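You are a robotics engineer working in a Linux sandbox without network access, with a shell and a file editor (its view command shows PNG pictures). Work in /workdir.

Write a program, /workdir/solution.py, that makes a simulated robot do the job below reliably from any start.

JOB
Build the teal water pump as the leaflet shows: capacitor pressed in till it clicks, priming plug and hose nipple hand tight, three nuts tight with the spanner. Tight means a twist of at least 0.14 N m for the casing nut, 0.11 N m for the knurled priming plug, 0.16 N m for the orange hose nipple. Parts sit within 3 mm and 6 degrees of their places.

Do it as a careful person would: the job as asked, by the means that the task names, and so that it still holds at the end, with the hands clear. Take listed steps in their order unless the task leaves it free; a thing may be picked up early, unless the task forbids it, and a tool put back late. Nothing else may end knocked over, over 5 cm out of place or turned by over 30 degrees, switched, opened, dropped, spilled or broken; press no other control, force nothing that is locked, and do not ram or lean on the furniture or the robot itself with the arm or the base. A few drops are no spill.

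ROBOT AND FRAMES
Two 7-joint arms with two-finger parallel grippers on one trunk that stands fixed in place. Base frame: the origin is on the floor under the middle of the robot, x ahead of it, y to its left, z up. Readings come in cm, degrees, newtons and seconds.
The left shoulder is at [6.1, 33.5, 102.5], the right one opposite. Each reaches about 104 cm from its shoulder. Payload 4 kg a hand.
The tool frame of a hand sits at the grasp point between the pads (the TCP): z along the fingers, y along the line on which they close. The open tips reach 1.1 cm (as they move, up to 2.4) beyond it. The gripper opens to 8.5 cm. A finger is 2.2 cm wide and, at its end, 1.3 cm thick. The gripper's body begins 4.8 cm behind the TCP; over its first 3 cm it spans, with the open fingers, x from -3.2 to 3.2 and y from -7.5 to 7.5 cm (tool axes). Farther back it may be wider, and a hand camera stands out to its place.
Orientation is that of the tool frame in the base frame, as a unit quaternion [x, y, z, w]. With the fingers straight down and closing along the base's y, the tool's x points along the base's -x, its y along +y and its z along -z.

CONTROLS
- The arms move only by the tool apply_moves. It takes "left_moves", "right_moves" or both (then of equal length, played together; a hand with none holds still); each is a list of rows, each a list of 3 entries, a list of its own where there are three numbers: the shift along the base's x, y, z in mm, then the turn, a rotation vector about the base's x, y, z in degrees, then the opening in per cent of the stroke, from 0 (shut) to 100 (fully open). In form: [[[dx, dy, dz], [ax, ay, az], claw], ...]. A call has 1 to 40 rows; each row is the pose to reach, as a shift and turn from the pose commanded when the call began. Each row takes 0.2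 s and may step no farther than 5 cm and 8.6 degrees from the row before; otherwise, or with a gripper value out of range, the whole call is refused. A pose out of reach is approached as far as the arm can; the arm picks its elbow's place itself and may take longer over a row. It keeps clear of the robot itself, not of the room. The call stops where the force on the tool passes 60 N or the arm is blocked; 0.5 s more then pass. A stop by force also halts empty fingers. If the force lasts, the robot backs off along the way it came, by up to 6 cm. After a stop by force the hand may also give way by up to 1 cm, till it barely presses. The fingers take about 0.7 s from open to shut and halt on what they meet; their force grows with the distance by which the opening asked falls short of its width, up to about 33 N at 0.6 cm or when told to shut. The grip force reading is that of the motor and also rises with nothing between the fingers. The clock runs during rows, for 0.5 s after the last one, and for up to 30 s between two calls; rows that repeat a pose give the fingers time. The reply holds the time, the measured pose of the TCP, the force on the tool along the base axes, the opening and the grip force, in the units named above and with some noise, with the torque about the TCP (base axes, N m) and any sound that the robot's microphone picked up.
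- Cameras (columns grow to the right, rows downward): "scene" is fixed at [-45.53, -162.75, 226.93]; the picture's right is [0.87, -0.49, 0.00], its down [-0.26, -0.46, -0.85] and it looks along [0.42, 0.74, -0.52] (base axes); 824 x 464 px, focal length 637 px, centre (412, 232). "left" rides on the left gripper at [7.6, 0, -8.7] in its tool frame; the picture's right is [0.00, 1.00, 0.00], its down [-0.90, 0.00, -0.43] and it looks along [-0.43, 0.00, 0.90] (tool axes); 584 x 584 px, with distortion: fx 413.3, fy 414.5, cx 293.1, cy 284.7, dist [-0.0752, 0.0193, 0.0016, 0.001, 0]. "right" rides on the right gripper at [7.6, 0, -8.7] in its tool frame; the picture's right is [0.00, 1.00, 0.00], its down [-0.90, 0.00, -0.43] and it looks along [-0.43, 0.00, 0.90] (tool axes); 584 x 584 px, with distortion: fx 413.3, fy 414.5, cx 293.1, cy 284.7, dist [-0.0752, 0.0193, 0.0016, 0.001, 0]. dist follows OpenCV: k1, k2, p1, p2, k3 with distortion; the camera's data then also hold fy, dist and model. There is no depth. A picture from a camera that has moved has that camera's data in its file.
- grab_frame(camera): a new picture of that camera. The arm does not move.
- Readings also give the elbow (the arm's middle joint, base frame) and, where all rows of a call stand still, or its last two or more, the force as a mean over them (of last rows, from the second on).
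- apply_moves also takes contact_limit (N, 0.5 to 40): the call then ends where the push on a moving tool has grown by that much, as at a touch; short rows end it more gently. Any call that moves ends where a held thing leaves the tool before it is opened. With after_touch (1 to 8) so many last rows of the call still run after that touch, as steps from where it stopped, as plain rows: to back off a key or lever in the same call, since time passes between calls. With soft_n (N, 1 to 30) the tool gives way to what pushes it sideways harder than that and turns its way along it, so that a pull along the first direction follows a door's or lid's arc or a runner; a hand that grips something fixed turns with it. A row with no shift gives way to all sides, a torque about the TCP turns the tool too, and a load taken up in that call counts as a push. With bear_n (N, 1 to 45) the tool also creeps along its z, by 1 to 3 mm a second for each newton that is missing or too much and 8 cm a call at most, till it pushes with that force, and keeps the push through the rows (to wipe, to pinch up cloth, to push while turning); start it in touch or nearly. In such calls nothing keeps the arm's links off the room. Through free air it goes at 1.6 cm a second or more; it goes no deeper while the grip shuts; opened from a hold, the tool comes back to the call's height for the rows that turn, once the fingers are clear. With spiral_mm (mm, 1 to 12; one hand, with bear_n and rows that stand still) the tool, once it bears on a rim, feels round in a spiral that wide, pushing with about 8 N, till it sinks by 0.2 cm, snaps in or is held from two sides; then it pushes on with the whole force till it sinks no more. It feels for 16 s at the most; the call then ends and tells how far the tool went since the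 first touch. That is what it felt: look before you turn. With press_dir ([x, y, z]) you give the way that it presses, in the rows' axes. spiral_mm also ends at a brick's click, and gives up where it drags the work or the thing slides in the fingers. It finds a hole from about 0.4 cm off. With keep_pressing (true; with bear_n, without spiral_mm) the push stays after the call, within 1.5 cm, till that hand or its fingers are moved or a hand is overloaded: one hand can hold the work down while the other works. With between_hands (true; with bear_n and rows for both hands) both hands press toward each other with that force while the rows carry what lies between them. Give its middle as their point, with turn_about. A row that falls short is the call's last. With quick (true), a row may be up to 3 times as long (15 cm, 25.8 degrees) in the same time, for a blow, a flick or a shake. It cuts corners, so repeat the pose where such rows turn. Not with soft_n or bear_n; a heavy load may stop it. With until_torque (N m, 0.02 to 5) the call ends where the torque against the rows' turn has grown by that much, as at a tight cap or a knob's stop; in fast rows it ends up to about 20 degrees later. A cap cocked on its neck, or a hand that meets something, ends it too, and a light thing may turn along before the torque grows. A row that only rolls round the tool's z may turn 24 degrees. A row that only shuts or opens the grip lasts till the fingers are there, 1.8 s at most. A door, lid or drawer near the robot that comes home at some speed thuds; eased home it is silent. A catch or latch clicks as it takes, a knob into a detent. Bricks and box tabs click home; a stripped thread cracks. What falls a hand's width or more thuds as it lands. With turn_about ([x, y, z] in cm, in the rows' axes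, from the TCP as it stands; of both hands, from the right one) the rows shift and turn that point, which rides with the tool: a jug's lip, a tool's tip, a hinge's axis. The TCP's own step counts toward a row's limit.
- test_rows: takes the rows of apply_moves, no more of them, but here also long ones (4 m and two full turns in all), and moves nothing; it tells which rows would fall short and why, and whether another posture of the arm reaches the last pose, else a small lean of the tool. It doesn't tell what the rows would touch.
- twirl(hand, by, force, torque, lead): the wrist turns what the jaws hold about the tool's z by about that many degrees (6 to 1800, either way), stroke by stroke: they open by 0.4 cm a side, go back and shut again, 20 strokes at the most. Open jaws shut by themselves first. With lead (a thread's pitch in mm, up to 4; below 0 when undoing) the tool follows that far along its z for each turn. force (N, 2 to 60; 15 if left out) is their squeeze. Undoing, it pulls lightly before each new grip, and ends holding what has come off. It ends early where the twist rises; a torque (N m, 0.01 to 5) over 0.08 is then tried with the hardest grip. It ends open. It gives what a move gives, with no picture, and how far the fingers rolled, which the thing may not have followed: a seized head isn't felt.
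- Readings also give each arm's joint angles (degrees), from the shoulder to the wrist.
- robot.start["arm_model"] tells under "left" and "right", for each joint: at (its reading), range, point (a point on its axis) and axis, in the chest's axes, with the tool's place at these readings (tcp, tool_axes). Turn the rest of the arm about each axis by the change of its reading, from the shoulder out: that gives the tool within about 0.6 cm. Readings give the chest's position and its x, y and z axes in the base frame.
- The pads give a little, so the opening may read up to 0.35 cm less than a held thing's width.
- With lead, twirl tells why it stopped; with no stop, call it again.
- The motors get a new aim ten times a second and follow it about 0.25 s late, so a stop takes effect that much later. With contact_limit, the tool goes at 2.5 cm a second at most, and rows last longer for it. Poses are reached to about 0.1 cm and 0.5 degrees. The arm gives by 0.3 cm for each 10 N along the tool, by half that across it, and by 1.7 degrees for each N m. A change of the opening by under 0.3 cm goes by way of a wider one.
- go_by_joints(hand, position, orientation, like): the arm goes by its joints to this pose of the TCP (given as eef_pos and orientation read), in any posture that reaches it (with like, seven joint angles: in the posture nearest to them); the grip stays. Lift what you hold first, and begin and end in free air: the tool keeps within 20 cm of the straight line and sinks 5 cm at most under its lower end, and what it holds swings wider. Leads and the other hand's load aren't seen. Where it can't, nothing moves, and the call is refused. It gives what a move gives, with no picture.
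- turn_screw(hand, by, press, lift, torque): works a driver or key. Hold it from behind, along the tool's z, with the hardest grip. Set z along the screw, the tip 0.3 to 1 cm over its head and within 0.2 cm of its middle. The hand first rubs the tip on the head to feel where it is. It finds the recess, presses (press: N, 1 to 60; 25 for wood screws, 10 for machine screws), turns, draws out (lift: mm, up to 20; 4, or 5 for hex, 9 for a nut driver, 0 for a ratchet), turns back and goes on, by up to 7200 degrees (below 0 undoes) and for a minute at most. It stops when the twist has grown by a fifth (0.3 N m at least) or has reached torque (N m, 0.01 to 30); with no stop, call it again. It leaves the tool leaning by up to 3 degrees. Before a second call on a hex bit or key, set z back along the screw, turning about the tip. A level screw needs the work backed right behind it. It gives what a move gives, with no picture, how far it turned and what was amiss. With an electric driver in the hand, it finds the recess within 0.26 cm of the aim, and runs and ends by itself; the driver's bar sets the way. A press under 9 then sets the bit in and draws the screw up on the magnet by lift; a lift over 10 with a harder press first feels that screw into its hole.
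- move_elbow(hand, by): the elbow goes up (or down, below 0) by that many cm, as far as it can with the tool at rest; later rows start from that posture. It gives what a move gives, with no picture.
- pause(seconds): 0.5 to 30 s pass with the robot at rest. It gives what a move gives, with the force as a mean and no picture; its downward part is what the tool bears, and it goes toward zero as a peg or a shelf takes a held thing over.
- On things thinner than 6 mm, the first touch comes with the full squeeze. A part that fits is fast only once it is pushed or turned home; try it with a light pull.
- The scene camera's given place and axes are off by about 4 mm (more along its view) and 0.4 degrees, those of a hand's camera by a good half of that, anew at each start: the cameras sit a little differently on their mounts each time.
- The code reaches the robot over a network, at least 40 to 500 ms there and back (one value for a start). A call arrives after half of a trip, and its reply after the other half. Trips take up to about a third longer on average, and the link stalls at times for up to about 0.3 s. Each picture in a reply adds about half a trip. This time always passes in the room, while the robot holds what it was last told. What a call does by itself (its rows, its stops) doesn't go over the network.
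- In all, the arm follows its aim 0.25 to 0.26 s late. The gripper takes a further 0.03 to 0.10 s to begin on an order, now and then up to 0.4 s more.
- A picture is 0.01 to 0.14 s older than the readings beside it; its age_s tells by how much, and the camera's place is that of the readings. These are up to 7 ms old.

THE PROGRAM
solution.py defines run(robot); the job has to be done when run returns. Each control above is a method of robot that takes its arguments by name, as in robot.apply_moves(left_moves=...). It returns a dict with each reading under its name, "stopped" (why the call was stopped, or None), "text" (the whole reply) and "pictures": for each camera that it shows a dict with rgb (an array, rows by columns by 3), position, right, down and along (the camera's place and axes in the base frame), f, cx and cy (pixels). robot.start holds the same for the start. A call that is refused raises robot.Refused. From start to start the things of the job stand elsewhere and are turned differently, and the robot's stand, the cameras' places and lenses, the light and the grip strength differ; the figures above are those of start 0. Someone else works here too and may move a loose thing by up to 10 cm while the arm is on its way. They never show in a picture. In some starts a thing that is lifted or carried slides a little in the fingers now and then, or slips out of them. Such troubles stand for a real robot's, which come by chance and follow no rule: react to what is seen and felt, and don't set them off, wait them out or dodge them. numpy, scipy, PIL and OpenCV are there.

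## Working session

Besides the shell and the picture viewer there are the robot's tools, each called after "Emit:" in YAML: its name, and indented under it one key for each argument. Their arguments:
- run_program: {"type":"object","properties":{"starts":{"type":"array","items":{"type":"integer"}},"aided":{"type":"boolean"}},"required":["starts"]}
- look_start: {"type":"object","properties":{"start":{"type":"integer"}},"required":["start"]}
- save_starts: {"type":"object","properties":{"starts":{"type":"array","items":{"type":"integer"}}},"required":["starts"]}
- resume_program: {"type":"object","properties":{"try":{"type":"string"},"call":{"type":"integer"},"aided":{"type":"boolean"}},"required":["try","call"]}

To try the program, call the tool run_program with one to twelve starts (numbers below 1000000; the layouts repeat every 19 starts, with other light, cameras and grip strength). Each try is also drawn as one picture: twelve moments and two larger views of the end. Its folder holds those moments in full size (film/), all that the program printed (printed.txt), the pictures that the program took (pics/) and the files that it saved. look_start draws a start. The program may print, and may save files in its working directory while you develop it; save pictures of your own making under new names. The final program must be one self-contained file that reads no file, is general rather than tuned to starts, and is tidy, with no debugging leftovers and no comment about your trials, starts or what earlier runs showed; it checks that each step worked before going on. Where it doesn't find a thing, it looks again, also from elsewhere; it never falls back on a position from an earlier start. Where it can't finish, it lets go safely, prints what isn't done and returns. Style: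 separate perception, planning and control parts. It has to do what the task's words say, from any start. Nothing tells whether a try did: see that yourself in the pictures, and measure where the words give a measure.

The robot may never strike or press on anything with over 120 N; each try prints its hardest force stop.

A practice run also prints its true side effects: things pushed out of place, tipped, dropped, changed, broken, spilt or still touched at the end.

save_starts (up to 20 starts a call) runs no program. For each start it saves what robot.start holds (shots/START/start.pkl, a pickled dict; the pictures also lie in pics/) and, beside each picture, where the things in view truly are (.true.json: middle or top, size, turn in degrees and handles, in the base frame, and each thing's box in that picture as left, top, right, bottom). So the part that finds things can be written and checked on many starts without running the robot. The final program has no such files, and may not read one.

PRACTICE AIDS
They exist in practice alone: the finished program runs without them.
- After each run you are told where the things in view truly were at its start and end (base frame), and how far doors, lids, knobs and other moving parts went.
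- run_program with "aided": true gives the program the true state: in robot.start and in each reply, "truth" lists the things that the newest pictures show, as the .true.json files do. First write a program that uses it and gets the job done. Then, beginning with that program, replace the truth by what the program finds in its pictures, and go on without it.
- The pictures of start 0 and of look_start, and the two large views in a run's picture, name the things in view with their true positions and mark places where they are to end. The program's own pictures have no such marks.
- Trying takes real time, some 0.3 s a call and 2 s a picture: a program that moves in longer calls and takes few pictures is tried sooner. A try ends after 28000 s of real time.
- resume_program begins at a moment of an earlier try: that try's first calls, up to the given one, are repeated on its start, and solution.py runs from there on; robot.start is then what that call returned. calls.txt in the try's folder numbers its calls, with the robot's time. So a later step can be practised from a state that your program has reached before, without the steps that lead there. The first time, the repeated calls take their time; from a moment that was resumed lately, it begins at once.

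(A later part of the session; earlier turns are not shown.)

```bash
cd /workdir; cat dev/src/30_percept.py
```

```text
# ======================================================================================
# Perception
# ======================================================================================

def edge_field(image):
    """Edges as ridges of height about 1, their direction doubled so that polarity drops out."""
    smooth = cv2.GaussianBlur(image, (0, 0), 0.7)
    gx, gy = (cv2.Sobel(smooth, cv2.CV_32F, *order, scale=1 / 8) for order in ((1, 0), (0, 1)))
    xx, yy, xy = (gx * gx).sum(2), (gy * gy).sum(2), (gx * gy).sum(2)
    peak = cv2.GaussianBlur(cv2.dilate(xx + yy, np.ones((3, 3))), (0, 0), 1.0)
    return np.dstack([xx - yy, 2 * xy]) / (peak + 30.0)[..., None]


def sample(image, pixels):
    grid = np.clip(pixels, -9, 9999).astype(np.float32).reshape(-1, pixels.shape[-2], 2)
    return cv2.remap(image, grid, None, cv2.INTER_LINEAR).reshape(*pixels.shape[:-1], -1)


class View:
    """A picture of the hand camera with the camera's place."""

    def __init__(self, picture, tool, width, mount):
        self.rgb = self.layers = picture["rgb"]
        self.matrix = np.array([[picture["f"], 0, picture["cx"]],
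                                [0, picture.get("fy", picture["f"]), picture["cy"]], [0, 0, 1.0]])
        self.dist = np.array(picture.get("dist", np.zeros(5)), float)
        axes = np.array([picture["right"], picture["down"], picture["along"]]).T
        self.given = frame(picture["position"], Rotation.from_matrix(axes).as_matrix())
        self.tool, self.width = tool, width
        self.correct(mount)
        self.fields = {}
        self.white = self.cast()

    def correct(self, mount):
        self.pose = self.given @ mount
        self.eye = self.pose[:3, 3]
        self.clear = self.clear_of_fingers()

    def clear_of_fingers(self):
        mask = np.ones(self.rgb.shape[:2], np.float32)
        for box in finger_boxes(self.width):
            self.paint(mask, place(self.tool, box_points(box)), 0)
        mask[-42:] = 0
        return mask

    def paint(self, mask, points, value):
        cv2.fillConvexPoly(mask, cv2.convexHull(self.project(points).round().astype(np.int32)), value)

    def masked(self, points, clear):
        """The same view with the patch round some points hidden or uncovered."""
        view = copy.copy(self)
        view.clear, view.fields = self.clear.copy(), {}
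        view.paint(view.clear, points, float(clear))
        return view

    def tinted(self):
        """The same view with edges that go by colour rather than by brightness."""
        view = copy.copy(self)
        r, g, b = cv2.split(cv2.GaussianBlur(self.rgb.astype(np.float32), (0, 0), 0.6) + 12)
        view.layers, view.fields = np.dstack([0.3 * g, 150 * np.log(r / g), 150 * np.log(g / b)]), {}
        return view

    def cast(self):
        """The picture's colour cast, from the grey fingers."""
        fingers = self.rgb[cv2.erode(1 - self.clear, np.ones((15, 15))) > 0][::7].astype(float) + 1
        return np.median(fingers / fingers[:, 1:2], axis=0)

    def project(self, points):
        local = (points - self.eye) @ self.pose[:3, :3]
        depth = np.maximum(local[..., 2], 0.5)
        x, y = np.clip(local[..., 0] / depth, -1.5, 1.5), np.clip(local[..., 1] / depth, -1.5, 1.5)
        k1, k2, p1, p2, k3 = self.dist
        r2 = x * x + y * y
        gain = 1 + r2 * (k1 + r2 * (k2 + r2 * k3))
        u = x * gain + 2 * p1 * x * y + p2 * (r2 + 2 * x * x)
        v = y * gain + p1 * (r2 + 2 * y * y) + 2 * p2 * x * y
        return np.stack([u * self.matrix[0, 0] + self.matrix[0, 2],
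                         v * self.matrix[1, 1] + self.matrix[1, 2]], -1)

    def rays(self, pixels):
        """Directions of pixels in the camera's axes."""
        flat = cv2.undistortPoints(np.reshape(pixels, (-1, 1, 2)).astype(float), self.matrix, self.dist)
        return np.c_[flat[:, 0], np.ones(len(flat))]

    def pixels_per_cm(self, point):
        return self.matrix[0, 0] / np.linalg.norm(point - self.eye)

    def edges(self, blur=0):
        """The edge field, blurred by so many pixels, and the finger mask as a third layer."""
        if blur not in self.fields:
            if blur:
                edges = cv2.GaussianBlur(self.edges()[..., :2], (0, 0), blur) * np.hypot(1, blur * 0.8)
            else:
                edges = edge_field(self.layers.astype(np.float32)) * self.clear[..., None]
            self.fields[blur] = np.dstack([edges, self.clear]).astype(np.float32)
        return self.fields[blur]

    def plan(self, xs, ys, z):
        """The picture as seen on a level plane, with its mask; rows go with x, columns with y."""
        grid = np.stack(np.broadcast_arrays(xs[:, None], ys[None, :], z), -1)
        pixels = self.project(grid)
        return sample(self.rgb, pixels).astype(np.float32), sample(self.clear, pixels)[..., 0]


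def calibrate(views):
    """The camera's true place on its mount, from features that several views share."""
    sift = cv2.SIFT_create(contrastThreshold=0.015, enable_precise_upscale=True)
    features = []
    for view in views:
        grey = cv2.cvtColor(view.rgb, cv2.COLOR_RGB2GRAY)
        mask = cv2.erode(view.clear, np.ones((15, 15))).astype(np.uint8)
        points, descriptors = sift.detectAndCompute(grey, mask)
        features.append((view.rays([p.pt for p in points]), descriptors))
    pairs = []
    for (i, (rays_i, desc_i)), (j, (rays_j, desc_j)) in itertools.combinations(enumerate(features), 2):
        for best, second in cv2.BFMatcher().knnMatch(desc_i, desc_j, k=2):
            if best.distance < 0.75 * second.distance:
                pairs.append((i, j, rays_i[best.queryIdx], rays_j[best.trainIdx]))
    if len(pairs) < 100:
        raise Failed("too few features to calibrate the hand camera")
    first, second, rays_a, rays_b = (np.array(column) for column in zip(*pairs))
    given = np.array([view.given for view in views])

    def mount_of(x):
        return frame(x[:3], Rotation.from_rotvec(x[3:], degrees=True).as_matrix())

    def misses(x):
        poses = given @ mount_of(x)
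        a = np.einsum("nij,nj->ni", poses[first, :3, :3], rays_a)
        b = np.einsum("nij,nj->ni", poses[second, :3, :3], rays_b)
        base = poses[second, :3, 3] - poses[first, :3, 3]
        spread = np.sqrt((np.cross(base, a) ** 2).sum(1) + (np.cross(base, b) ** 2).sum(1))
        return np.r_[views[0].matrix[0, 0] * (np.cross(a, b) * base).sum(1) / spread, x]

    x = np.zeros(6)
    for scale in (3.0, 1.0, 0.4):
        x = least_squares(misses, x, loss="cauchy", f_scale=scale).x
    return mount_of(x)


def agreement(views, outline, poses, blur=0.0):
    """How well the outline lies on the pictures' edges at each pose: about 0 to 1."""
    poses = np.reshape(poses, (-1, 4, 4))
    total, weight = np.zeros(len(poses)), np.zeros(len(poses))
    for view in views:
        points, tangents = outline.seen_from(place(inverse(poses[0]), view.eye))
        axes = poses[:, :3, :3].transpose(0, 2, 1)
        world = points @ axes + poses[:, None, :3, 3]
        pixels = view.project(world)
        along = view.project(world + 0.01 * tangents @ axes) - pixels
        u, v = along[..., 0], along[..., 1]
        level = min(6, int(round(blur * view.pixels_per_cm(poses[0, :3, 3]))))
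        found = sample(view.edges(level), pixels)
        match = (found[..., 0] * (v * v - u * u) - found[..., 1] * 2 * u * v) / (u * u + v * v + 1e-12)
        total += match.mean(1)
        weight += found[..., 2].mean(1)
    return total / np.maximum(weight, 0.6)


def refine(views, outline, pose, spread, pull=0.0, axes=np.eye(3)):
    """Fits an outline near a pose.

    spread: how far it may be off along and about the axes, six numbers.
    pull: how strongly the fit is drawn back to the given pose.
    """
    rng = np.random.default_rng(0)
    spread = np.array(spread, float)
    centre = place(pose, outline.seen_from(UP + 99)[0].mean(0))
    free = spread > 0
    mean, scatter = np.zeros(free.sum()), np.eye(free.sum()) * 0.5
    count = 40 * free.sum()

    def poses_of(steps):
        full = np.zeros((len(steps), 6))
        full[:, free] = steps * spread[free]
        rotations = Rotation.from_rotvec(full[:, 3:] @ axes.T, degrees=True).as_matrix()
        poses = np.tile(np.eye(4), (len(steps), 1, 1))
        poses[:, :3, :3] = rotations @ pose[:3, :3]
        poses[:, :3, 3] = centre + rotations @ (pose[:3, 3] - centre) + full[:, :3] @ axes.T
        return poses

    for blur in (0.3, 0.2, 0.12, 0.06, 0.04, 0.0, 0.0, 0.0, 0.0, 0.0):
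        steps = mean + rng.standard_normal((count, len(mean))) @ scatter.T
        steps[0] = mean
        scores = agreement(views, outline, poses_of(steps), blur * min(0.6, spread[:3].max()))
        scores -= pull * (steps ** 2).sum(1)
        elite = steps[np.argsort(-scores)[:count // 8]]
        mean = elite.mean(0)
        scatter = np.linalg.cholesky(0.85 * np.atleast_2d(np.cov(elite.T)) + 0.15 * scatter @ scatter.T)
    best = poses_of(mean[None])[0]
    return best, float(agreement(views, outline, best)[0])


def best_yaw(views, outline, pose, period, blur=0.1):
    options = [turned(pose, a, pose[:3, 3], pose[:3, 2]) for a in np.arange(-period / 2, period / 2, 1.0)]
    return options[int(np.argmax(agreement(views, Outline(outline.points, outline.tangents), options, blur)))]


def colour_share(views, part, pose):
    """The share of the part's faces that show its colour; glare counts as half."""
    if not part.spots:
        return 1.0
    points = place(pose, np.vstack([ring(r, z).points for r, z in part.spots]))
    shares = []
    for view in views:
        pixels = view.project(points)
        seen = sample(view.clear, pixels)[:, 0] > 0.9
        if seen.sum() < 5:
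            continue
        r, g, b = ((sample(view.rgb, pixels)[seen] + 1.0) / view.white).T
        level = np.median(view.rgb[:340:8, ::8])
        neutral = (r < 1.35 * b) & (g < 1.35 * r)
        tests = {"grey": neutral, "white": neutral & (g > 1.2 * level),
                 "black": (r < 1.5 * b) & (g < 1.4 * r) & (g < 1.1 * level),
                 "red": r > 1.3 * g, "teal": g > 1.3 * r, "brass": (g > 1.25 * b) & (r / g < 1.12 + 0.12 * g / b)}
        shares.append(np.maximum(tests[part.colour], 0.5 * (g > 235)).mean())
    return float(np.mean(shares)) if shares else 0.0


def circle_peaks(views, part, foot, area, count):
    """Places in an area (x from, x to, y from, y to) where the part's circles show."""
    step = 0.1 if part.radius < 2.5 else 0.15
    pad = max(r for r, _ in part.circles) + 0.5
    xs, ys = (np.arange(low - pad, high + pad, step) for low, high in (area[:2], area[2:]))
    total, weight = np.zeros((2, len(xs), len(ys)), np.float32)
    for view in views:
        plans = {}
        for radius, z in part.circles:
            key = round(z / 0.3)
            if key not in plans:
                image, clear = view.plan(xs, ys, foot + z)
                clear = cv2.erode(clear, np.ones((5, 5)))
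                plans[key] = edge_field(image) * clear[..., None], clear
            edges, clear = plans[key]
            half = int(radius / step) + 4
            row, column = np.mgrid[-half:half + 1, -half:half + 1] * step
            band = np.exp(-0.5 * ((np.hypot(row, column) - radius) / (0.7 * step)) ** 2)
            band /= band.sum()
            angle = 2 * np.arctan2(row, column)
            total += cv2.filter2D(edges[..., 0], -1, band * np.cos(angle))
            total += cv2.filter2D(edges[..., 1], -1, band * np.sin(angle))
            weight += cv2.filter2D(clear, -1, band)
    score = total / (weight + 0.5 * len(part.circles))
    inside = (((xs >= area[0]) & (xs <= area[1]))[:, None] & (ys >= area[2]) & (ys <= area[3]))
    peaks = np.argwhere((score == maximum_filter(score, 7)) & inside)
    peaks = peaks[np.argsort(-score[tuple(peaks.T)])[:count]]
    return [np.array([xs[i], ys[j], foot]) for i, j in peaks]


def showing(views, point, count):
    """The views that show a point best."""
    seen = [view for view in views if sample(view.clear, view.project(point[None]))[0, 0] > 0.5]
    return sorted(seen, key=lambda view: -unit(view.eye - point)[2] * view.pixels_per_cm(point))[:count]


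def detect(views, part, foot, area, taken=(), count=6, rise=0.0):
    """Upright poses of a part in an area with their scores, the best first.

    taken: (pose, radius) of places that belong to other things.
    rise: how far the height of its foot is in doubt.
    """
    found = []
    spots = [spot for spot in circle_peaks(views, part, foot, area, 8 * count)
             if all(gap(frame(spot), pose) > radius for pose, radius in taken)
             and colour_share(views, part, frame(spot)) > 0.3]
    for spot in spots[:count]:
        near = showing(views, spot + UP * part.circles[0][1], 4)
        if not near:
            continue
        pose = frame(spot)
        if part.period:
            pose = best_yaw(near, part.outline, pose, part.period)
        spin = min(10.0, 12.0 / part.radius) if part.period else 0.0
        pose, score = refine(near, part.outline, pose, (0.2, 0.2, rise, 0, 0, spin))
        if all(gap(pose, other) > part.radius for other, _ in found):
            found.append((pose, score * min(1.0, 0.4 + colour_share(near, part, pose))))
    return sorted(found, key=lambda item: -item[1])


def around(pose, reach):
    return pose[0, 3] - reach, pose[0, 3] + reach, pose[1, 3] - reach, pose[1, 3] + reach


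def in_hand(view, part, held):
    """The pose of a held part in the tool's frame, and its score; it may have slid between the pads."""
    expected, axes = view.tool @ held, view.tool[:3, :3]
    if part is ROTOR:
        view = view.masked(place(expected, ring(0.9, part.height).points), clear=True)
    spread = (0.15, 0.15, 0.12, 1, 1.5, 4.0 if part.period else 0.0)
    outline = part.outline + part.skirt
    pose, score = refine([view], outline, expected, spread, 0.01, axes)
    pads = place(view.tool, [0, 0, tip_reach(view.width) - 0.8])
    slides = np.array(list(itertools.product(np.arange(-0.3, 0.31, 0.1), np.arange(-0.6, 3.01, 0.1))))
    pitches = np.arange(-16, 17, 2.0)
    options = np.repeat([[turned(expected, pitch, pads, axes[:, 1]) for pitch in pitches]], len(slides), 0)
    options[..., :3, 3] += (slides @ np.array([axes[:, 0], -UP]))[:, None]
    options, doubts = options.reshape(-1, 4, 4), np.tile(0.006 * np.abs(pitches), len(slides))
    for index in np.argsort(doubts - agreement([view], outline, options, 0.05))[:3]:
        slid, better = refine([view], outline, options[index], spread, 0.01, axes)
        if better - doubts[index] > score + 0.1:
            pose, score = slid, better - doubts[index] - 0.1
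    return inverse(view.tool) @ pose, score


def without(view, bodies):
    """The view without what some things cover."""
    for points in bodies:
        view = view.masked(points, False)
    return view


def past(view, part, held):
    """The view without what a held part covers."""
    return view if part is GASKET else without(view, [place(view.tool @ held, part.body)])


def with_flat_found(view, pose):
    """The impeller's pose turned so that its model's flat lies where its bore is filled in."""
    patch = np.array([[x, y, 1.45] for x in (-0.2, 0, 0.2) for y in (-0.54, -0.6)])
    options = [turned(pose, a, pose[:3, 3]) for a in range(0, 360, 60)]
    light = [sample(view.rgb, view.project(place(option, patch)))[:, :2].mean() for option in options]
    edge = agreement([view], path([(-0.4, -0.48, 1.42), (0.4, -0.48, 1.42)], 0.08), options, 0.03)
    return options[int(np.argmax(light / np.max(light) + edge))]


def shaft_flat(views, rotor):
    """The direction of the flat on the shaft's end."""
    fits = [refine(views, SHAFT_END, turned(rotor, a, rotor[:3, 3]), (0.15, 0.15, 0, 0, 0, 25))
            for a in range(0, 360, 40)]
    return yaw_of(max(fits, key=lambda fit: fit[1])[0])


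def sight_ring(view, spanner, stud):
    """The spanner's pose, the end of the stud that shows through its ring, and the turn of the nut."""
    spanner = refine([view], SPANNER_RING, spanner, (0.15, 0.15, 0.1, 0, 0, 0), 0.01)[0]
    end, score = refine([view], STUD_END, frame(stud), (0.3, 0.3, 0, 0, 0, 0))
    if score > 0.45:
        stud = end[:3, 3]
    yaws = np.arange(0, 60, 2.0)
    nuts = [upright(stud - UP * (STUD_TOP - NUT_FOOT), yaw) for yaw in yaws]
    wave = np.mean(agreement([view], hexagon(1.3, 0.3), nuts, 0.02) * np.exp(6j * np.radians(yaws)))
    if score > 0.45 or abs(wave) > 0.03:
        return spanner, stud, float(np.angle(wave, deg=True) / 6)
    return None


# ------------------------------------------------------------------ things that have gone astray

MAP_STEP = 0.15
MAP_XS, MAP_YS = np.arange(46.0, 91.0, MAP_STEP), np.arange(-10.0, 62.0, MAP_STEP)
MAP_LEVEL = 1.2             # over the bench
LEANING = 25.0              # a part that leans more than this has fallen over


def is_mat(image):
    return np.hypot((image[..., 0] / image[..., 1] - 0.9) / 0.06, (image[..., 2] / image[..., 1] - 0.98) / 0.1) < 1


def is_wood(image):
    return np.hypot(image[..., 0] / image[..., 1] - 1.28, image[..., 2] / image[..., 1] - 0.7) < 0.13


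def bench_map(view, bench):
    """The bench as a view shows it, with the colour cast and the exposure taken out, and its mask."""
    image, clear = view.plan(MAP_XS, MAP_YS, bench + MAP_LEVEL)
    image = (cv2.GaussianBlur(image, (0, 0), 0.7) + 4) / view.white
    return (image / np.median(image[is_mat(image) & (clear > 0.9)])).astype(np.float32), clear > 0.9


def novelties(maps, earlier, part, bench):
    """Points where something of a part's size has turned up on the bench, the plainest first."""
    found, near = [], np.ones((3, 3))
    size = min(part.radius, 2.5) / MAP_STEP
    for (now, clear), (was, _) in zip(maps, earlier):
        change = np.maximum(now - cv2.dilate(was, near), cv2.erode(was, near) - now).max(2)
        plain = is_mat(now) | is_wood(now) | (part.colour != "teal") & (now[..., 1] > 1.3 * now[..., 0])
        density = cv2.GaussianBlur(np.clip(4 * change - 0.3, 0, 1) * (clear & ~plain), (0, 0), 0.7 * size)
        peaks = np.argwhere((density == maximum_filter(density, int(3 * size))) & (density > 0.1))
        found += [(density[i, j], np.array([MAP_XS[i], MAP_YS[j], bench])) for i, j in peaks]
    return [point for _, point in sorted(found, key=lambda item: -item[0])]


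def tumbled(views, part, point):
    """The likeliest poses of a part that has fallen over near a point; the first view is from above."""
    middle, reach = point + UP * max(part.solid.cylinders)[0], 1.2 + 0.25 * max(part.height, part.radius)
    steps = np.arange(-reach, reach, min(0.3, part.radius / 5))
    middles = middle + np.array(list(itertools.product(steps, steps, [0.0])))
    angle = np.clip(60 / part.height, 4, 15)
    found = []
    for yaw, lean in [(0, 180), *itertools.product(np.arange(0, 360, angle), (65, 90, 115))]:
        rotation = turn(UP, yaw) @ turn([1, 0, 0], lean)
        poses = np.tile(frame(rotation=rotation), (len(middles), 1, 1))
        poses[:, :3, 3] = middles - rotation[:, 2] * part.height / 2
        scores = agreement(views[:1], part.solid, poses, min(0.12, part.radius / 12))
        found.append((scores.max(), poses[scores.argmax()]))
    sight = (views[0].eye - middle) / (views[0].eye - middle)[2]
    nudges = np.arange(-0.6, 0.61, 0.12)
    fits = []
    for _, pose in found[:1] + sorted(found[1:], key=lambda item: -item[0])[:10]:
        centre = place(pose, UP * part.height / 2)
        for _ in range(2):
            options = [shifted(turned(pose, dip, centre, pose[:3, 0]), sight * rise)
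                       for dip in np.arange(-12, 13, 3) for rise in np.arange(-2.6, 3.2, 0.2)]
            options = [p for p in options if place(p, part.solid.edges.points)[:, 2].min() > point[2] - 0.4]
            pose = options[agreement(views, part.solid, options, 0.07).argmax()]
            options = [pose @ frame(shift) for shift in itertools.product(nudges, nudges, nudges[3:-3:2])]
            pose = options[agreement(views, part.solid, options, 0.05).argmax()]
            centre = place(pose, UP * part.height / 2)
        fits.append(refine(views, part.solid, pose, (0.15, 0.15, 0.15, 0.7 * angle, 0.7 * angle, 0), 0.002, pose[:3, :3]))
    return fits


def red_marks(views, pose):
    """How well the capacitor's red leads and letters show where a pose has them."""
    total = 0.0
    for view, (marks, toll) in itertools.product(views, ((CAPACITOR_LEADS, 0.04), (CAPACITOR_LETTERS, 0.0))):
        points = Solid(marks, CAPACITOR.solid.cylinders).seen_from(place(inverse(pose), view.eye))[0]
        if len(points):
            r, g, b = (sample(view.rgb, view.project(place(pose, points))) / view.white).T
            total += np.sum(((r > 1.25 * g) & (b > 0.85 * g)) - toll)
    return total


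def study(views, part, point, taken):
    """The pose of a part that has come to rest near a point, whichever way up, and its score."""
    def merit(fit):
        edges = sum(len(part.solid.seen_from(place(inverse(fit[0]), view.eye))[0]) for view in views)
        return agreement(views, part.solid, fit[0])[0] * edges ** 0.25 * (0.3 + colour_share(views, part, fit[0]))

    if part is PLUG:
        views = [view.tinted() for view in views]
    area = around(frame(point), 1.5 + part.extent)
    standing = [fit for rise in (0, 1, 2) for fit in detect(views, part, point[2] + rise, area, taken, 2, 0.6)]
    fits = []
    for pose, _ in sorted(standing, key=lambda fit: -fit[1])[:2]:
        straight, tipped = (refine(views, part.outline, pose, (0.3, 0.3, 0.4, lean, lean, 4 * bool(part.period)), 0.002)
                            for lean in (0, 10))
        fits.append(tipped if tipped[1] > straight[1] + 0.04 * bool(part.solid) else straight)
    if part.solid:
        fits += [(pose, score) for pose, score in tumbled(views, part, point)
                 if lean_of(pose) > LEANING and all(gap(pose, other) > radius for other, radius in taken)]
    if not fits:
        return None, 0.0
    pose, score = max(fits, key=merit if part.solid else lambda fit: fit[1])
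    score *= min(1.0, 0.5 + colour_share(views, part, pose))
    if part is CAPACITOR:
        pose = max(pose, part.upended(pose), key=lambda option: red_marks(views, option))
    elif part.solid and part.solid.reversible and lean_of(pose) > 90:
        pose = part.upended(pose)
    if np.radians(lean_of(pose)) * part.extent < 0.13:
        pose = upright(pose[:3, 3], yaw_of(pose))
    return pose, score
```

```bash
cd /workdir; cat dev/hooks.py; cat dev/sl.sh; for s in 2 9; do echo == $s; grep -E "CASE|INJECT|GOT|CASEFAIL|PRINT" runs/029_start$s/log.txt | cut -c1-170 | head -60; done
```

```text
# ---------------------------------------------------------------- dev hooks
import pickle, time as _time, os as _os, traceback as _tb, sys as _sys, glob as _glob, builtins as _bi, io as _io
DEV = dict(n=0, k=0, t0=_time.time(), truth=None, T=[], job=None, stop=None)
def fmt(p): return f"({p[0,3]:.2f},{p[1,3]:.2f},{p[2,3]:.2f}) y{yaw_of(p):.1f} l{lean_of(p):.1f}"
def rel(t): return f"p{np.round(t[:3,3],2)} r{np.round(turn_between(np.eye(4),t),1)}"
_LOG=open('log.txt','w'); _SH=open('shots.pkl','wb')
def log(*a): _bi.print(*a,file=_LOG,flush=True)
def print(*a): _bi.print(*a); log('PRINT',*a)
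say=print
def _tr(t): return f"{t['name'].split()[-1]} {t['centre']} y{t.get('yaw')} t{t.get('tilt')}".replace(', ',',')
class Spy:
    def __init__(s, robot): s.r = robot; s.start = robot.start; s.Refused = robot.Refused; s.seen={}
    def __getattr__(s, name):
        f = getattr(s.r, name)
        def g(**kw):
            try: r = f(**kw)
            except s.Refused as e:
                log('REFUSED',name,str(e)[:300]); raise
            DEV['n'] += 1
            if name == 'grab_frame':
                p = dict(r['pictures'][kw['camera']]); l = DEV['last']; tr=r.get('truth'); tr=tr['things'] if isinstance(tr,dict) else tr
                p.update(tcp=l['left_eef_pos'], quat=l['left_orientation'], width=l['left_width'], tag=str(DEV['n']), truth=tr, mount=DEV['job'].arm.mount)
                p['png']=cv2.imencode('.jpg',p.pop('rgb'),[1,96])[1]
                pickle.dump(p,_SH); _SH.flush(); DEV['k']+=1
                new=[_tr(t) for t in tr or [] if _tr(t) not in s.seen]; s.seen.update({x:1 for x in new})
                log(f"#{DEV['n']} picture {DEV['k']-1}", 'T '+'; '.join(new) if new else '')
            elif 'left_eef_pos' in r:
                DEV['last'] = r
                extra = ' | '.join(l for l in r['text'].split('\n') if not l.startswith(('t:', 'left_', 'right_', 'chest', 'left joints', 'truth','stops so far','hardest')))
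                if name=='pause' and not extra and _sys._getframe(3).f_code.co_name=='look': return r
                R = Rotation.from_quat(r['left_orientation']).as_matrix()
                o = {k: v for k, v in kw.items() if k not in ('left_moves', 'position', 'orientation', 'like', 'hand','seconds')}
                last=kw['left_moves'][-1] if 'left_moves' in kw else None
                cmd=f"[{len(kw['left_moves'])}] {np.round(last[0],1).tolist()} r{np.linalg.norm(last[1]):.1f} c{last[2]:.0f}" if last else ''
                log(f"#{DEV['n']} {name[:5]} {cmd} {o or ''} t{r['t']} -> {r['left_eef_pos']} y{bearing_of(R[:,0]):.1f} l{np.degrees(np.arccos(np.clip(-R[2,2],-1,1))):.1f} F{r['left_force']}{'M'+str(r['left_mean force']) if 'left_mean force' in r else ''} T{r['left_wrist_torque']} w{r['left_width']} g{r['left_grip_force']} e{r['left_elbow'][1]:.0f} {extra}".replace(', ',','))
            return r
        return g
class _P(pickle.Pickler):
    def persistent_id(s,o): return next(k for k,v in globals().items() if v is o) if isinstance(o,Part) else None
class _U(pickle.Unpickler):
    def persistent_load(s,n): return globals()[n] if n.isupper() else next(v for v in globals().values() if isinstance(v,Part) and v.name==n)
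    def find_class(s,m,n): return globals()[n] if n in ('Thing','Kinematics','Grip') else super().find_class(m,n)
def _plain(t): return None if t is None else dict(t.__dict__)
def checkpoint(job, index):
    a=job.arm; d={k:v for k,v in job.__dict__.items() if k not in ('arm','things','carried','maps')}
    if job.maps and not _os.path.exists('maps.pkl'): pickle.dump({k:[(i.astype(np.float16),c) for i,c in v] for k,v in job.maps.items()},open('maps.pkl','wb'))
    st=dict(job=d, things=[_plain(t) for t in job.things], carried=next((i for i,t in enumerate(job.things) if t is job.carried),None),
            arm={k:v for k,v in a.__dict__.items() if k not in ('robot','kinematics','reply','heard')}, kin=a.kinematics.__dict__, n=DEV['n'], index=index, t=DEV['last']['t'])
    _os.makedirs('ck',exist_ok=True); _P(open(f"ck/{DEV['n']:04d}.pkl",'wb')).dump(st)
def restore(robot):
    r=robot.start
    if 'left_eef_pos' not in r: r=robot.pause(seconds=0.5); DEV['n']+=1
    DEV['last']=r; best=[]
    for fn in _glob.glob('/workdir/runs/*/ck/*.pkl'):
        try: st=_U(open(fn,'rb')).load()
        except Exception: continue
        best.append((np.linalg.norm(st['arm']['pose'][:3,3]-r['left_eef_pos'])+np.abs(st['arm']['angles']-r['left_joint angles']).max()/2+abs(st['t']-r['t'])/20,fn,st))
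    d,fn,st=min(best,key=lambda b:b[0]); log('RESTORED',fn,round(d,2)); DEV['n']+=st['n']
    arm = Arm.__new__(Arm); arm.robot = robot; arm.kinematics = Kinematics.__new__(Kinematics); arm.kinematics.__dict__.update(st['kin'])
    arm.__dict__.update(st['arm']); arm.heard=''; arm.read(r)
    robot.start=dict(r,arm_model=dict(left=dict(at=[0]*7,range=[[0,1]]*7,point=np.ones((7,3)),axis=np.ones((7,3)),tcp=[0,0,0],tool_axes=np.eye(3))))
    job=_Job(robot); job.arm=arm; job.__dict__.update(st['job'])
    mp=_os.path.dirname(_os.path.dirname(fn))+'/maps.pkl'
    if _os.path.exists(mp): job.maps={k:[(i.astype(np.float32),c) for i,c in v] for k,v in pickle.load(open(mp,'rb')).items()}
    job.things=[Thing(**t) for t in st['things']]; job.carried=None if st['carried'] is None else job.things[st['carried']]
    return job, st['index']
def _logged(name, show):
    f=globals()[name]
    def g(*a,**k):
        r=f(*a,**k); c=_sys._getframe(1)
        if 'self' in c.f_locals or c.f_code.co_name in ('sight_ring','<listcomp>'):
            try: log('   ',c.f_code.co_name,name,show(r,*a))
            except Exception as e: log('logfail',e)
        return r
    globals()[name]=g
_logged('refine',lambda r,v,o,p,*a:f"{fmt(r[0])} d{np.round((r[0]-p)[:3,3],2)} dy{wrap(yaw_of(r[0])-yaw_of(p)):.1f} s{r[1]:.2f}")
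_logged('detect',lambda r,v,part,*a:part.name+' '+' | '.join(f"{fmt(p)} s{s:.2f}" for p,s in r[:2]))
_logged('in_hand',lambda r,v,part,h,*a:f"{part.name} {fmt(v.tool@r[0])} change {rel(inverse(h)@r[0])} s{r[1]:.2f}")
_logged('sight_ring',lambda r,*a:r and f"corner {r[2]:.1f} askew {wrap(r[2]-yaw_of(r[0]),60):.1f} miss {np.round(r[1]-r[0][:3,3],2)}")
_logged('with_flat_found',lambda r,*a:fmt(r))
_logged('choose_grasp',lambda r,*a:r)
_logged('spanner_sweep',lambda r,*a:np.round(r,1))
_logged('study',lambda r,v,part,pt,*a:f"{part.name} at {np.round(pt,1)} -> "+(f"{fmt(r[0])} axis b{bearing_of(r[0][:3,2]):.0f} mid {np.round(place(r[0],UP*part.height/2),2)} s{r[1]:.2f}" if r[0] is not None else 'None'))
_logged('novelties',lambda r,*a:[np.round(p[:2],1).tolist() for p in r[:10]])
_logged('choose_lift',lambda r,*a:f"{np.round(r.grasp[:3,3],2)} yaw {yaw_of(r.grasp):.0f} tilt {180-lean_of(r.grasp):.0f} w{r.width:.1f} set {r.tilt:.0f} cost {r.cost:.0f}")
_logged('choose_spot',lambda r,*a:fmt(r))
_logged('calibrate',lambda r,*a:rel(r))
def _method(cls,name,show):
    f=getattr(cls,name)
    def g(s,*a,**k):
        r=f(s,*a,**k); log('   ',name,show(r)); return r
    setattr(cls,name,g)
_method(Job,'foot_height',lambda r:f"{r:.2f}")
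_method(Job,'shaft_yaw',lambda r:f"{r:.1f}")
_method(Job,'tighten',lambda r:f"TURNED {r:.1f} call {DEV['n']} real {_time.time()-DEV['t0']:.0f}")
_method(Job,'pull',lambda r:r)
_method(Job,'run_down',lambda r:f"STROKES {DEV['job'].strokes}")
_method(Arm,'twist',lambda r:f"{r:.3f}")
_Job=Job
class _Stop(BaseException): pass
def _make(robot):
    if robot.start.get('t',1)<0.01: job,index=_Job(robot),0
    else: job,index=restore(robot)
    DEV['job']=job; steps=list(job.steps()); job.steps=lambda: steps[index:]
    attempt=job.attempt; labels=[s[0] for s in steps]
    def wrapped(label,*a,**k):
        if label in labels:
            i=labels.index(label); hide=[job.__dict__.pop(n) for n in ('steps','attempt')]
            checkpoint(job,i); job.steps,job.attempt=hide
            log(f"STEP {i} {label} call {DEV['n']} t{DEV['last']['t']} real {_time.time()-DEV['t0']:.0f} cpu {_time.process_time():.0f}")
            if DEV['stop'] is not None and i>=DEV['stop']: raise _Stop()
        return attempt(label,*a,**k)
    job.attempt=wrapped
    return job
_run=run
def run(robot):
    global Job
    spy = Spy(robot); DEV['last'] = robot.start; Job=_make
    try: (DEV.get('body') or _run)(spy)
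    except _Stop: pass
    except Exception: say(_tb.format_exc())
    finally: import resource; say('rss',resource.getrusage(0).ru_maxrss>>10,'real', round(_time.time()-DEV['t0']), 'calls', DEV['n'], 't', DEV['last']['t'], 'cpu', round(_time.process_time()))
def which_start(robot):
    for k in range(19):
        s=pickle.load(open(f'/workdir/shots/{k}/start.pkl','rb'))
        if np.allclose(s['left_eef_pos'],robot.start['left_eef_pos'],atol=0.08) and np.allclose(s['right_eef_pos'],robot.start['right_eef_pos'],atol=0.08): return k
GRIPS={s.part:s.grip for s in (CAPACITOR_SEAT,ROTOR_SEAT,BEARING_SEAT,SHIELD_SEAT,GASKET_SEAT,SEAL_SEAT,IMPELLER_SEAT,CASING_SEAT,NUT_SEATS[0.0],PLUG_SEAT,NIPPLE_SEAT)}; GRIPS[SPANNER]=SPANNER_GRIP
def inject(job,mode,rng):
    """lets go of the carried thing as a slip would"""
    arm=job.arm; thing=job.carried; arm.load=0; w=arm.width+0.3
    top=arm.kinematics.within_reach(raised(arm.aim,job.clear(job.hang())-arm.aim[2,3]))
    if mode=='rise':
        n=6; k=rng.integers(0,n); pts=[(between(arm.aim,top,(i+1)/n),w if i>=k else 0) for i in range(n)]
    elif mode=='transit':
        arm.move(top); end=arm.kinematics.within_reach(shifted(top,np.r_[(job.pump-top)[:2,3]*0.8-[4,0],0]))
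        n=7; k=rng.integers(0,n); pts=[(between(arm.aim,end,(i+1)/n),w if i>=k else 0) for i in range(n)]
    else:
        g=Ground(job.maps[LEVEL_VIEWS],job.bodies(thing),job.bench); ring_=np.vstack([ring(r,0.1).points for r in (1,2,3,4.5)])
        spots=[np.array([x,y,job.bench]) for x in np.arange(56,76,1.0) for y in np.arange(10,50,1.0)]
        spot=min(spots,key=lambda s:g.overlap(ring_+s)+3*rng.random())
        pose=frame(spot+UP*mode[1],hand_axes(rng.uniform(-30,30),mode[0])); arm.travel(pose,job.clear(9),[pose]); k=0; pts=[(pose,w+1)]
    arm.follow(pts+[(pts[-1][0],pts[-1][1])]*3)
    job.lose(thing,pts[min(k+1,len(pts)-1)][0]@thing.held@frame(UP*min(thing.part.height/2,4.2))); job.carried=None; arm.wait(2)
    log('INJECT',thing.part.name,mode,k,'near',np.round(thing.near[:3,3],1))
def drills(robot,plan,seed,limit=2700):
    job=_make(robot); arm=job.arm; job.attempt('finding the parts', job.survey); rng=np.random.default_rng(seed)
    for part,mode in plan:
        if _time.time()-DEV['t0']>limit: break
        thing=next((t for t in job.things if t.part is part),None); grip=GRIPS[part]
        if thing is None: continue
        def get(grip=grip):
            if not job.carried: job.fetch(thing,grip)
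        log('CASE',part.name,mode,'call',DEV['n'],'real',round(_time.time()-DEV['t0']))
        try:
            job.attempt('first',get,replace(grip,tilt=mode[2],low=grip.low+0.1) if len(mode)==3 else grip,tries=2); inject(job,mode,rng); job.withdraw()
            job.attempt('again',get,tries=6)
            log('GOT',part.name,fmt(arm.pose@thing.held),'mid',np.round(place(arm.pose@thing.held,UP*part.height/2),2),'call',DEV['n'])
            job.attempt('back',job.put_back,tries=2)
        except Exception as e:
            log('CASEFAIL',part.name,repr(e) if isinstance(e,Failed) else _tb.format_exc())
            try:
                if job.carried: job.put_back()
            except Exception: job.carried=None; arm.load=0; arm.grip(STROKE)
            job.things.remove(thing); job.withdraw()
    job.sweep(LEVEL_VIEWS[:1])
#!/bin/bash
# sl.sh RUN from-regex before after : compact slice of a log
f=/workdir/runs/$1/log.txt; n=$(grep -n -m${5:-1} -E "$2" $f | tail -1 | cut -d: -f1)
sed -n "$((n-$3)),$((n+$4))p" $f | grep -vE "sight_ring refine|picture [0-9]+ $" | sed -E "s/ apply / /; s/ +t[0-9]+\.[0-9] / /; s/ g[0-9.]+ e[0-9]+//; s/F\[[^]]*\]M/M/; s/contact_limit/cl/; s/stopped in row/row/; s/\(left hand\)//; s/the commanded pose is now the measured one/CMD=MEAS/; s/the commanded pose now lies on the row.s line/CMD=LINE/" | cut -c1-${W:-170} | awk '/foot_height|  twist/{printf " %s%s",substr($1,1,1),$2; next}{printf "\n%s",$0}'; echo
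== 2
CASE nut rise call 26 real 233
INJECT nut rise 5 near [61.5 10.7 91. ]
GOT nut (61.54,10.68,78.24) y-8.2 l0.3 mid [61.54 10.68 78.56] call 72
CASE capacitor (62, 8) call 82 real 334
INJECT capacitor (62, 8) 0 near [63.  23.2 80.3]
GOT capacitor (64.06,22.76,77.02) y0.2 l0.5 mid [64.07 22.74 79.92] call 131
CASE spanner rise call 143 real 440
INJECT spanner rise 1 near [52.7 21.  85.2]
GOT spanner (57.10,21.00,77.17) y-99.6 l6.2 mid [57.1  21.05 77.62] call 180
CASE priming plug (62, 8) call 192 real 515
INJECT priming plug (62, 8) 0 near [60.3 25.1 81. ]
PRINT again: it found no way there; nothing moved
PRINT again: it slipped out of the fingers
GOT priming plug (52.53,26.21,77.02) y-0.1 l0.6 mid [52.52 26.21 78.12] call 371
CASE gasket transit call 383 real 911
INJECT gasket transit 4 near [69.8 38.  91.3]
PRINT again: the fingers met something
GOT gasket (66.49,40.29,78.47) y159.0 l18.0 mid [66.47 40.27 78.56] call 437
CASE rotor rise call 446 real 1048
INJECT rotor rise 4 near [84.2 44.5 94.8]
CASEFAIL rotor Traceback (most recent call last):
CASE hose nipple (62, 8) call 476 real 1124
INJECT hose nipple (62, 8) 0 near [60.  25.3 81.5]
PRINT again: a place is out of the arm's reach
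PRINT again: a place is out of the arm's reach
PRINT again: a place is out of the arm's reach
PRINT again: a place is out of the arm's reach
PRINT again: a place is out of the arm's reach
PRINT again: a place is out of the arm's reach
CASEFAIL hose nipple Failed('again')
CASE shaft seal transit call 775 real 1677
INJECT shaft seal transit 4 near [67.1 33.2 91.3]
PRINT again: the fingers met something
GOT shaft seal (50.55,10.00,77.10) y0.1 l1.0 mid [50.56 10.   77.8 ] call 1001
PRINT rss 316 real 2069 calls 1015 t 2353.8 cpu 279
== 9
CASE rotor (62, 13) call 26 real 236
INJECT rotor (62, 13) 0 near [66.5 22.5 80.7]
CASEFAIL rotor Traceback (most recent call last):
CASE gasket rise call 61 real 336
INJECT gasket rise 5 near [56.2 51.3 91.2]
PRINT again: the hand met something on its way
PRINT again: the hand met something on its way
PRINT again: the hand met something on its way
PRINT again: the hand met something on its way
PRINT again: the hand met something on its way
PRINT again: the hand met something on its way
CASEFAIL gasket Failed('again')
CASE nut transit call 94 real 381
PRINT first: it was not where it had been
INJECT nut transit 6 near [67.9 26.8 90.9]
PRINT again: the fingers met something
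PRINT again: the fingers met something
PRINT again: it was not where it had been
GOT nut (67.14,25.13,76.95) y0.2 l0.3 mid [67.14 25.13 77.28] call 184
CASE priming plug (62, 8) call 193 real 568
CASEFAIL priming plug Traceback (most recent call last):
CASE spanner transit call 216 real 614
INJECT spanner transit 0 near [59.1 21.4 91.5]
GOT spanner (61.42,13.36,78.42) y-135.6 l2.6 mid [61.44 13.35 78.87] call 256
CASE impeller rise call 265 real 708
INJECT impeller rise 4 near [54.8 29.2 91.9]
PRINT again: the elbow would swing out too far
GOT impeller (55.07,29.21,78.12) y-2.3 l0.8 mid [55.08 29.21 78.87] call 329
CASE capacitor (70, 8, -28) call 338 real 854
INJECT capacitor (70, 8, -28) 0 near [64.9 24.5 81.7]
PRINT again: the fingers met something
PRINT again: the fingers met something
PRINT again: the fingers met something
PRINT again: the fingers met something
PRINT again: the fingers met something
PRINT again: the fingers met something
CASEFAIL capacitor Failed('again')
CASE end shield rise call 567 real 1336
INJECT end shield rise 3 near [70.7 44.7 89.6]
GOT end shield (70.56,44.63,77.07) y-0.4 l0.2 mid [70.55 44.62 78.37] call 612
PRINT rss 428 real 1443 calls 625 t 1557.5 cpu 161
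```

```bash
cd /workdir; for s in 5 10 12 15; do echo == $s; grep -E "CASE|INJECT|GOT|CASEFAIL|PRINT" runs/029_start$s/log.txt | cut -c1-130 | uniq -c | sed 's/^ *//' ; done; for s in 2 9 10 12 15; do grep -A14 "Traceback" runs/029_start$s/log.txt | grep -vE '^\s+\^|^#|^CASE [a-z]' | cut -c1-150 | tail -8; echo; done
```

```text
== 5
1 CASE hose nipple (62, 8) call 26 real 223
1 PRINT first: the fingers met something
1 INJECT hose nipple (62, 8) 0 near [61.9 21.4 81.5]
1 GOT hose nipple (73.39,17.49,77.04) y-0.0 l1.1 mid [73.43 17.49 79.39] call 130
1 CASE spanner rise call 140 real 470
1 INJECT spanner rise 5 near [53.4 22.6 91.6]
1 GOT spanner (56.69,21.46,77.20) y-120.8 l9.0 mid [56.75 21.49 77.65] call 179
1 CASE impeller (70, 8, -28) call 188 real 557
1 CASEFAIL impeller Failed('a move was cut short')
1 CASE nut rise call 220 real 627
1 INJECT nut rise 5 near [59.5 14.4 90.9]
1 GOT nut (59.42,14.47,78.27) y13.7 l0.4 mid [59.42 14.48 78.59] call 263
1 CASE capacitor rise call 275 real 740
1 INJECT capacitor rise 5 near [69.3  3.9 93.5]
1 GOT capacitor (69.20,3.65,78.86) y-0.0 l0.2 mid [69.21  3.65 81.76] call 318
1 CASE casing rise call 327 real 844
1 INJECT casing rise 4 near [81.3 14.6 93.6]
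1 GOT casing (81.51,14.56,77.04) y11.6 l0.6 mid [81.49 14.58 80.14] call 370
1 CASE rotor (62, 13) call 379 real 950
1 INJECT rotor (62, 13) 0 near [65.5 22.6 80.8]
1 CASEFAIL rotor Traceback (most recent call last):
1 CASE bearing transit call 415 real 1049
1 INJECT bearing transit 1 near [63.  38.1 91.1]
1 GOT bearing (60.99,39.73,78.02) y5.0 l0.3 mid [60.98 39.73 78.52] call 461
1 PRINT rss 433 real 1171 calls 474 t 1202.1 cpu 129
== 10
1 CASE priming plug (70, 8, -28) call 26 real 223
1 INJECT priming plug (70, 8, -28) 0 near [64.7 23.3 81.4]
1 GOT priming plug (55.46,23.09,77.15) y-45.0 l0.4 mid [55.46 23.1  78.25] call 147
1 CASE nut rise call 159 real 486
1 INJECT nut rise 1 near [61.5 12.7 84.8]
1 GOT nut (61.54,12.67,78.30) y0.6 l1.0 mid [61.54 12.67 78.62] call 203
1 CASE end shield transit call 212 real 575
1 INJECT end shield transit 5 near [72.5 32.8 91.9]
1 PRINT again: the fingers did not close on it
1 PRINT again: it was not where it had been
1 PRINT again: the fingers did not close on it
3 PRINT again: it was not where it had been
1 CASEFAIL end shield Failed('again')
1 CASE capacitor transit call 370 real 861
1 INJECT capacitor transit 6 near [72.3 24.9 93.5]
6 PRINT again: the fingers met something
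1 CASEFAIL capacitor Failed('again')
1 CASE spanner rise call 632 real 1354
1 INJECT spanner rise 3 near [56.6 18.3 89.5]
1 GOT spanner (59.57,15.55,78.83) y-138.1 l9.2 mid [59.5  15.53 79.28] call 670
1 CASE hose nipple rise call 679 real 1425
1 INJECT hose nipple rise 4 near [67.7 12.5 92.9]
1 PRINT again: the fingers met something
1 GOT hose nipple (75.22,41.61,77.06) y-30.0 l0.7 mid [75.24 41.59 79.41] call 833
1 CASE impeller (70, 8, -28) call 843 real 1748
1 INJECT impeller (70, 8, -28) 0 near [67.7 36.3 81.6]
1 PRINT again: the hand met something on its way
1 PRINT again: the fingers met something
1 PRINT again: the hand met something on its way
1 PRINT again: it was not where it had been
1 PRINT again: the fingers met something
1 PRINT again: the hand met something on its way
1 CASEFAIL impeller Failed('again')
1 CASE rotor rise call 972 real 1948
1 INJECT rotor rise 1 near [84.4 49.7 88.8]
1 CASEFAIL rotor Traceback (most recent call last):
1 PRINT rss 427 real 2017 calls 1007 t 2217.9 cpu 303
== 12
1 CASE impeller (70, 8, -28) call 26 real 224
1 INJECT impeller (70, 8, -28) 0 near [68.8 36.8 81.6]
6 PRINT again: the hand met something on its way
1 CASEFAIL impeller Failed('again')
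1 CASE capacitor rise call 91 real 357
1 INJECT capacitor rise 3 near [68.4  5.4 91.5]
1 GOT capacitor (67.86,5.43,78.80) y-0.1 l0.2 mid [67.86  5.44 81.7 ] call 137
1 CASE nut (62, 8) call 149 real 446
1 INJECT nut (62, 8) 0 near [69.  36.8 81. ]
6 PRINT again: the fingers met something
1 CASEFAIL nut Failed('again')
1 CASE gasket rise call 265 real 669
1 INJECT gasket rise 4 near [56.6 48.5 91. ]
6 PRINT again: the fingers met something
1 CASEFAIL gasket Failed('again')
1 CASE hose nipple (70, 8, -28) call 349 real 816
1 CASEFAIL hose nipple Traceback (most recent call last):
1 CASE rotor rise call 373 real 857
1 INJECT rotor rise 0 near [81.4 55.7 86.8]
1 CASEFAIL rotor Traceback (most recent call last):
1 CASE shaft seal rise call 403 real 932
1 INJECT shaft seal rise 1 near [57.8 33.4 85. ]
1 GOT shaft seal (57.89,33.29,77.94) y-0.0 l1.1 mid [57.91 33.29 78.64] call 446
1 CASE spanner rise call 457 real 1036
1 INJECT spanner rise 3 near [55.  15.8 89.3]
1 GOT spanner (56.35,15.64,78.47) y-85.5 l1.9 mid [56.34 15.65 78.92] call 494
1 PRINT rss 308 real 1132 calls 510 t 1160.8 cpu 122
== 15
1 CASE capacitor (62, 8) call 26 real 226
1 INJECT capacitor (62, 8) 0 near [60.1  9.5 80.1]
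1 GOT capacitor (61.18,9.42,77.03) y0.0 l0.3 mid [61.19  9.42 79.93] call 78
1 CASE bearing rise call 89 real 343
1 INJECT bearing rise 2 near [57.1 46.2 87. ]
1 GOT bearing (57.06,46.25,77.99) y-0.0 l1.5 mid [57.08 46.25 78.49] call 134
1 CASE hose nipple transit call 144 real 433
1 INJECT hose nipple transit 6 near [72.9 27.1 92.9]
1 PRINT again: the fingers met something
2 PRINT again: a place is out of the arm's reach
1 PRINT again: the hand met something on its way
1 PRINT again: the hose nipple is not to be found
1 PRINT again: a place is out of the arm's reach
1 CASEFAIL hose nipple Failed('again')
1 CASE rotor rise call 540 real 1268
1 INJECT rotor rise 1 near [74.  55.5 88.8]
1 CASEFAIL rotor Traceback (most recent call last):
1 CASE nut rise call 569 real 1329
1 INJECT nut rise 1 near [62.7 15.6 84.8]
1 GOT nut (63.29,15.55,78.27) y23.2 l1.3 mid [63.28 15.55 78.59] call 616
1 CASE casing transit call 626 real 1426
1 INJECT casing transit 6 near [75.9 28.2 93.7]
6 PRINT again: the casing is not to be found
1 CASEFAIL casing Failed('again')
1 CASE priming plug transit call 1444 real 2679
1 PRINT first: it was not where it had been
1 PRINT first: the hand met something on its way
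1 CASEFAIL priming plug Failed('first')
1 PRINT rss 419 real 2712 calls 1470 t 2976.2 cpu 450
    return action(*arguments)
  File "solution.py", line 2255, in get
    if not job.carried: job.fetch(thing,grip)
                        ~~~~~~~~~^^^^^^^^^^^^
  File "solution.py", line 1553, in fetch
    self.recover(thing)
    ~~~~~~~~~~~~^^^^^^^
  File "solution.py", line 1596, in recover

                                                                        ~~~~~~~~~~^^^^^^^^^^^^^^^^^^^^^^^^^^
  File "solution.py", line 1290, in travel
    self.swing(aloft(pose), [pose, *ahead])
    ~~~~~~~~~~^^^^^^^^^^^^^^^^^^^^^^^^^^^^^
  File "solution.py", line 1279, in swing
    if self.call("go_by_joints", pose, hand="left", position=pose[:3, 3].tolist(), like=angles.tolist(),
       ~~~~~~~~~^^^^^^^^^^^^^^^^^^^^^^^^^^^^^^^^^^^^^^^^^^^^^^^^^^^^^^^^^^^^^^^^^^^^^^^^^^^^^^^^^^^^^^^^
                 orientation=Rotation.from_matrix(pose[:3, :3]).as_quat().tolist()):

    return action(*arguments)
  File "solution.py", line 2255, in get
    if not job.carried: job.fetch(thing,grip)
                        ~~~~~~~~~^^^^^^^^^^^^
  File "solution.py", line 1553, in fetch
    self.recover(thing)
    ~~~~~~~~~~~~^^^^^^^
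  File "solution.py", line 1596, in recover

    return action(*arguments)
  File "solution.py", line 2255, in get
    if not job.carried: job.fetch(thing,grip)
                        ~~~~~~~~~^^^^^^^^^^^^
  File "solution.py", line 1553, in fetch
    self.recover(thing)
    ~~~~~~~~~~~~^^^^^^^
  File "solution.py", line 1596, in recover

    return action(*arguments)
  File "solution.py", line 2255, in get
    if not job.carried: job.fetch(thing,grip)
                        ~~~~~~~~~^^^^^^^^^^^^
  File "solution.py", line 1553, in fetch
    self.recover(thing)
    ~~~~~~~~~~~~^^^^^^^
  File "solution.py", line 1596, in recover
```

```bash
cd /workdir; for s in 2 5 9 10 12 15; do echo "== $s"; awk '/Traceback/{f=1} f&&/^[A-Za-z_.]*(Error|Refused|Failed)/{print prev2; print prev; print; f=0} {prev2=prev; prev=$0}' runs/029_start$s/log.txt | cut -c1-200; done; grep -h REFUSED runs/029_start*/log.txt | sort | uniq -c
```

```text
== 2
    points, tangents = outline.seen_from(place(inverse(poses[0]), view.eye))
                                                       ~~~~~^^^
IndexError: index 0 is out of bounds for axis 0 with size 0
== 5
    points, tangents = outline.seen_from(place(inverse(poses[0]), view.eye))
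                                                       ~~~~~^^^
IndexError: index 0 is out of bounds for axis 0 with size 0
== 9
    points, tangents = outline.seen_from(place(inverse(poses[0]), view.eye))
                                                       ~~~~~^^^
IndexError: index 0 is out of bounds for axis 0 with size 0
Refused: it found no way there; nothing moved
== 10
    points, tangents = outline.seen_from(place(inverse(poses[0]), view.eye))
                                                       ~~~~~^^^
IndexError: index 0 is out of bounds for axis 0 with size 0
== 12
Refused: it found no way there; nothing moved
    points, tangents = outline.seen_from(place(inverse(poses[0]), view.eye))
                                                       ~~~~~^^^
IndexError: index 0 is out of bounds for axis 0 with size 0
== 15
    points, tangents = outline.seen_from(place(inverse(poses[0]), view.eye))
                                                       ~~~~~^^^
IndexError: index 0 is out of bounds for axis 0 with size 0
      3 REFUSED go_by_joints it found no way there; nothing moved
```

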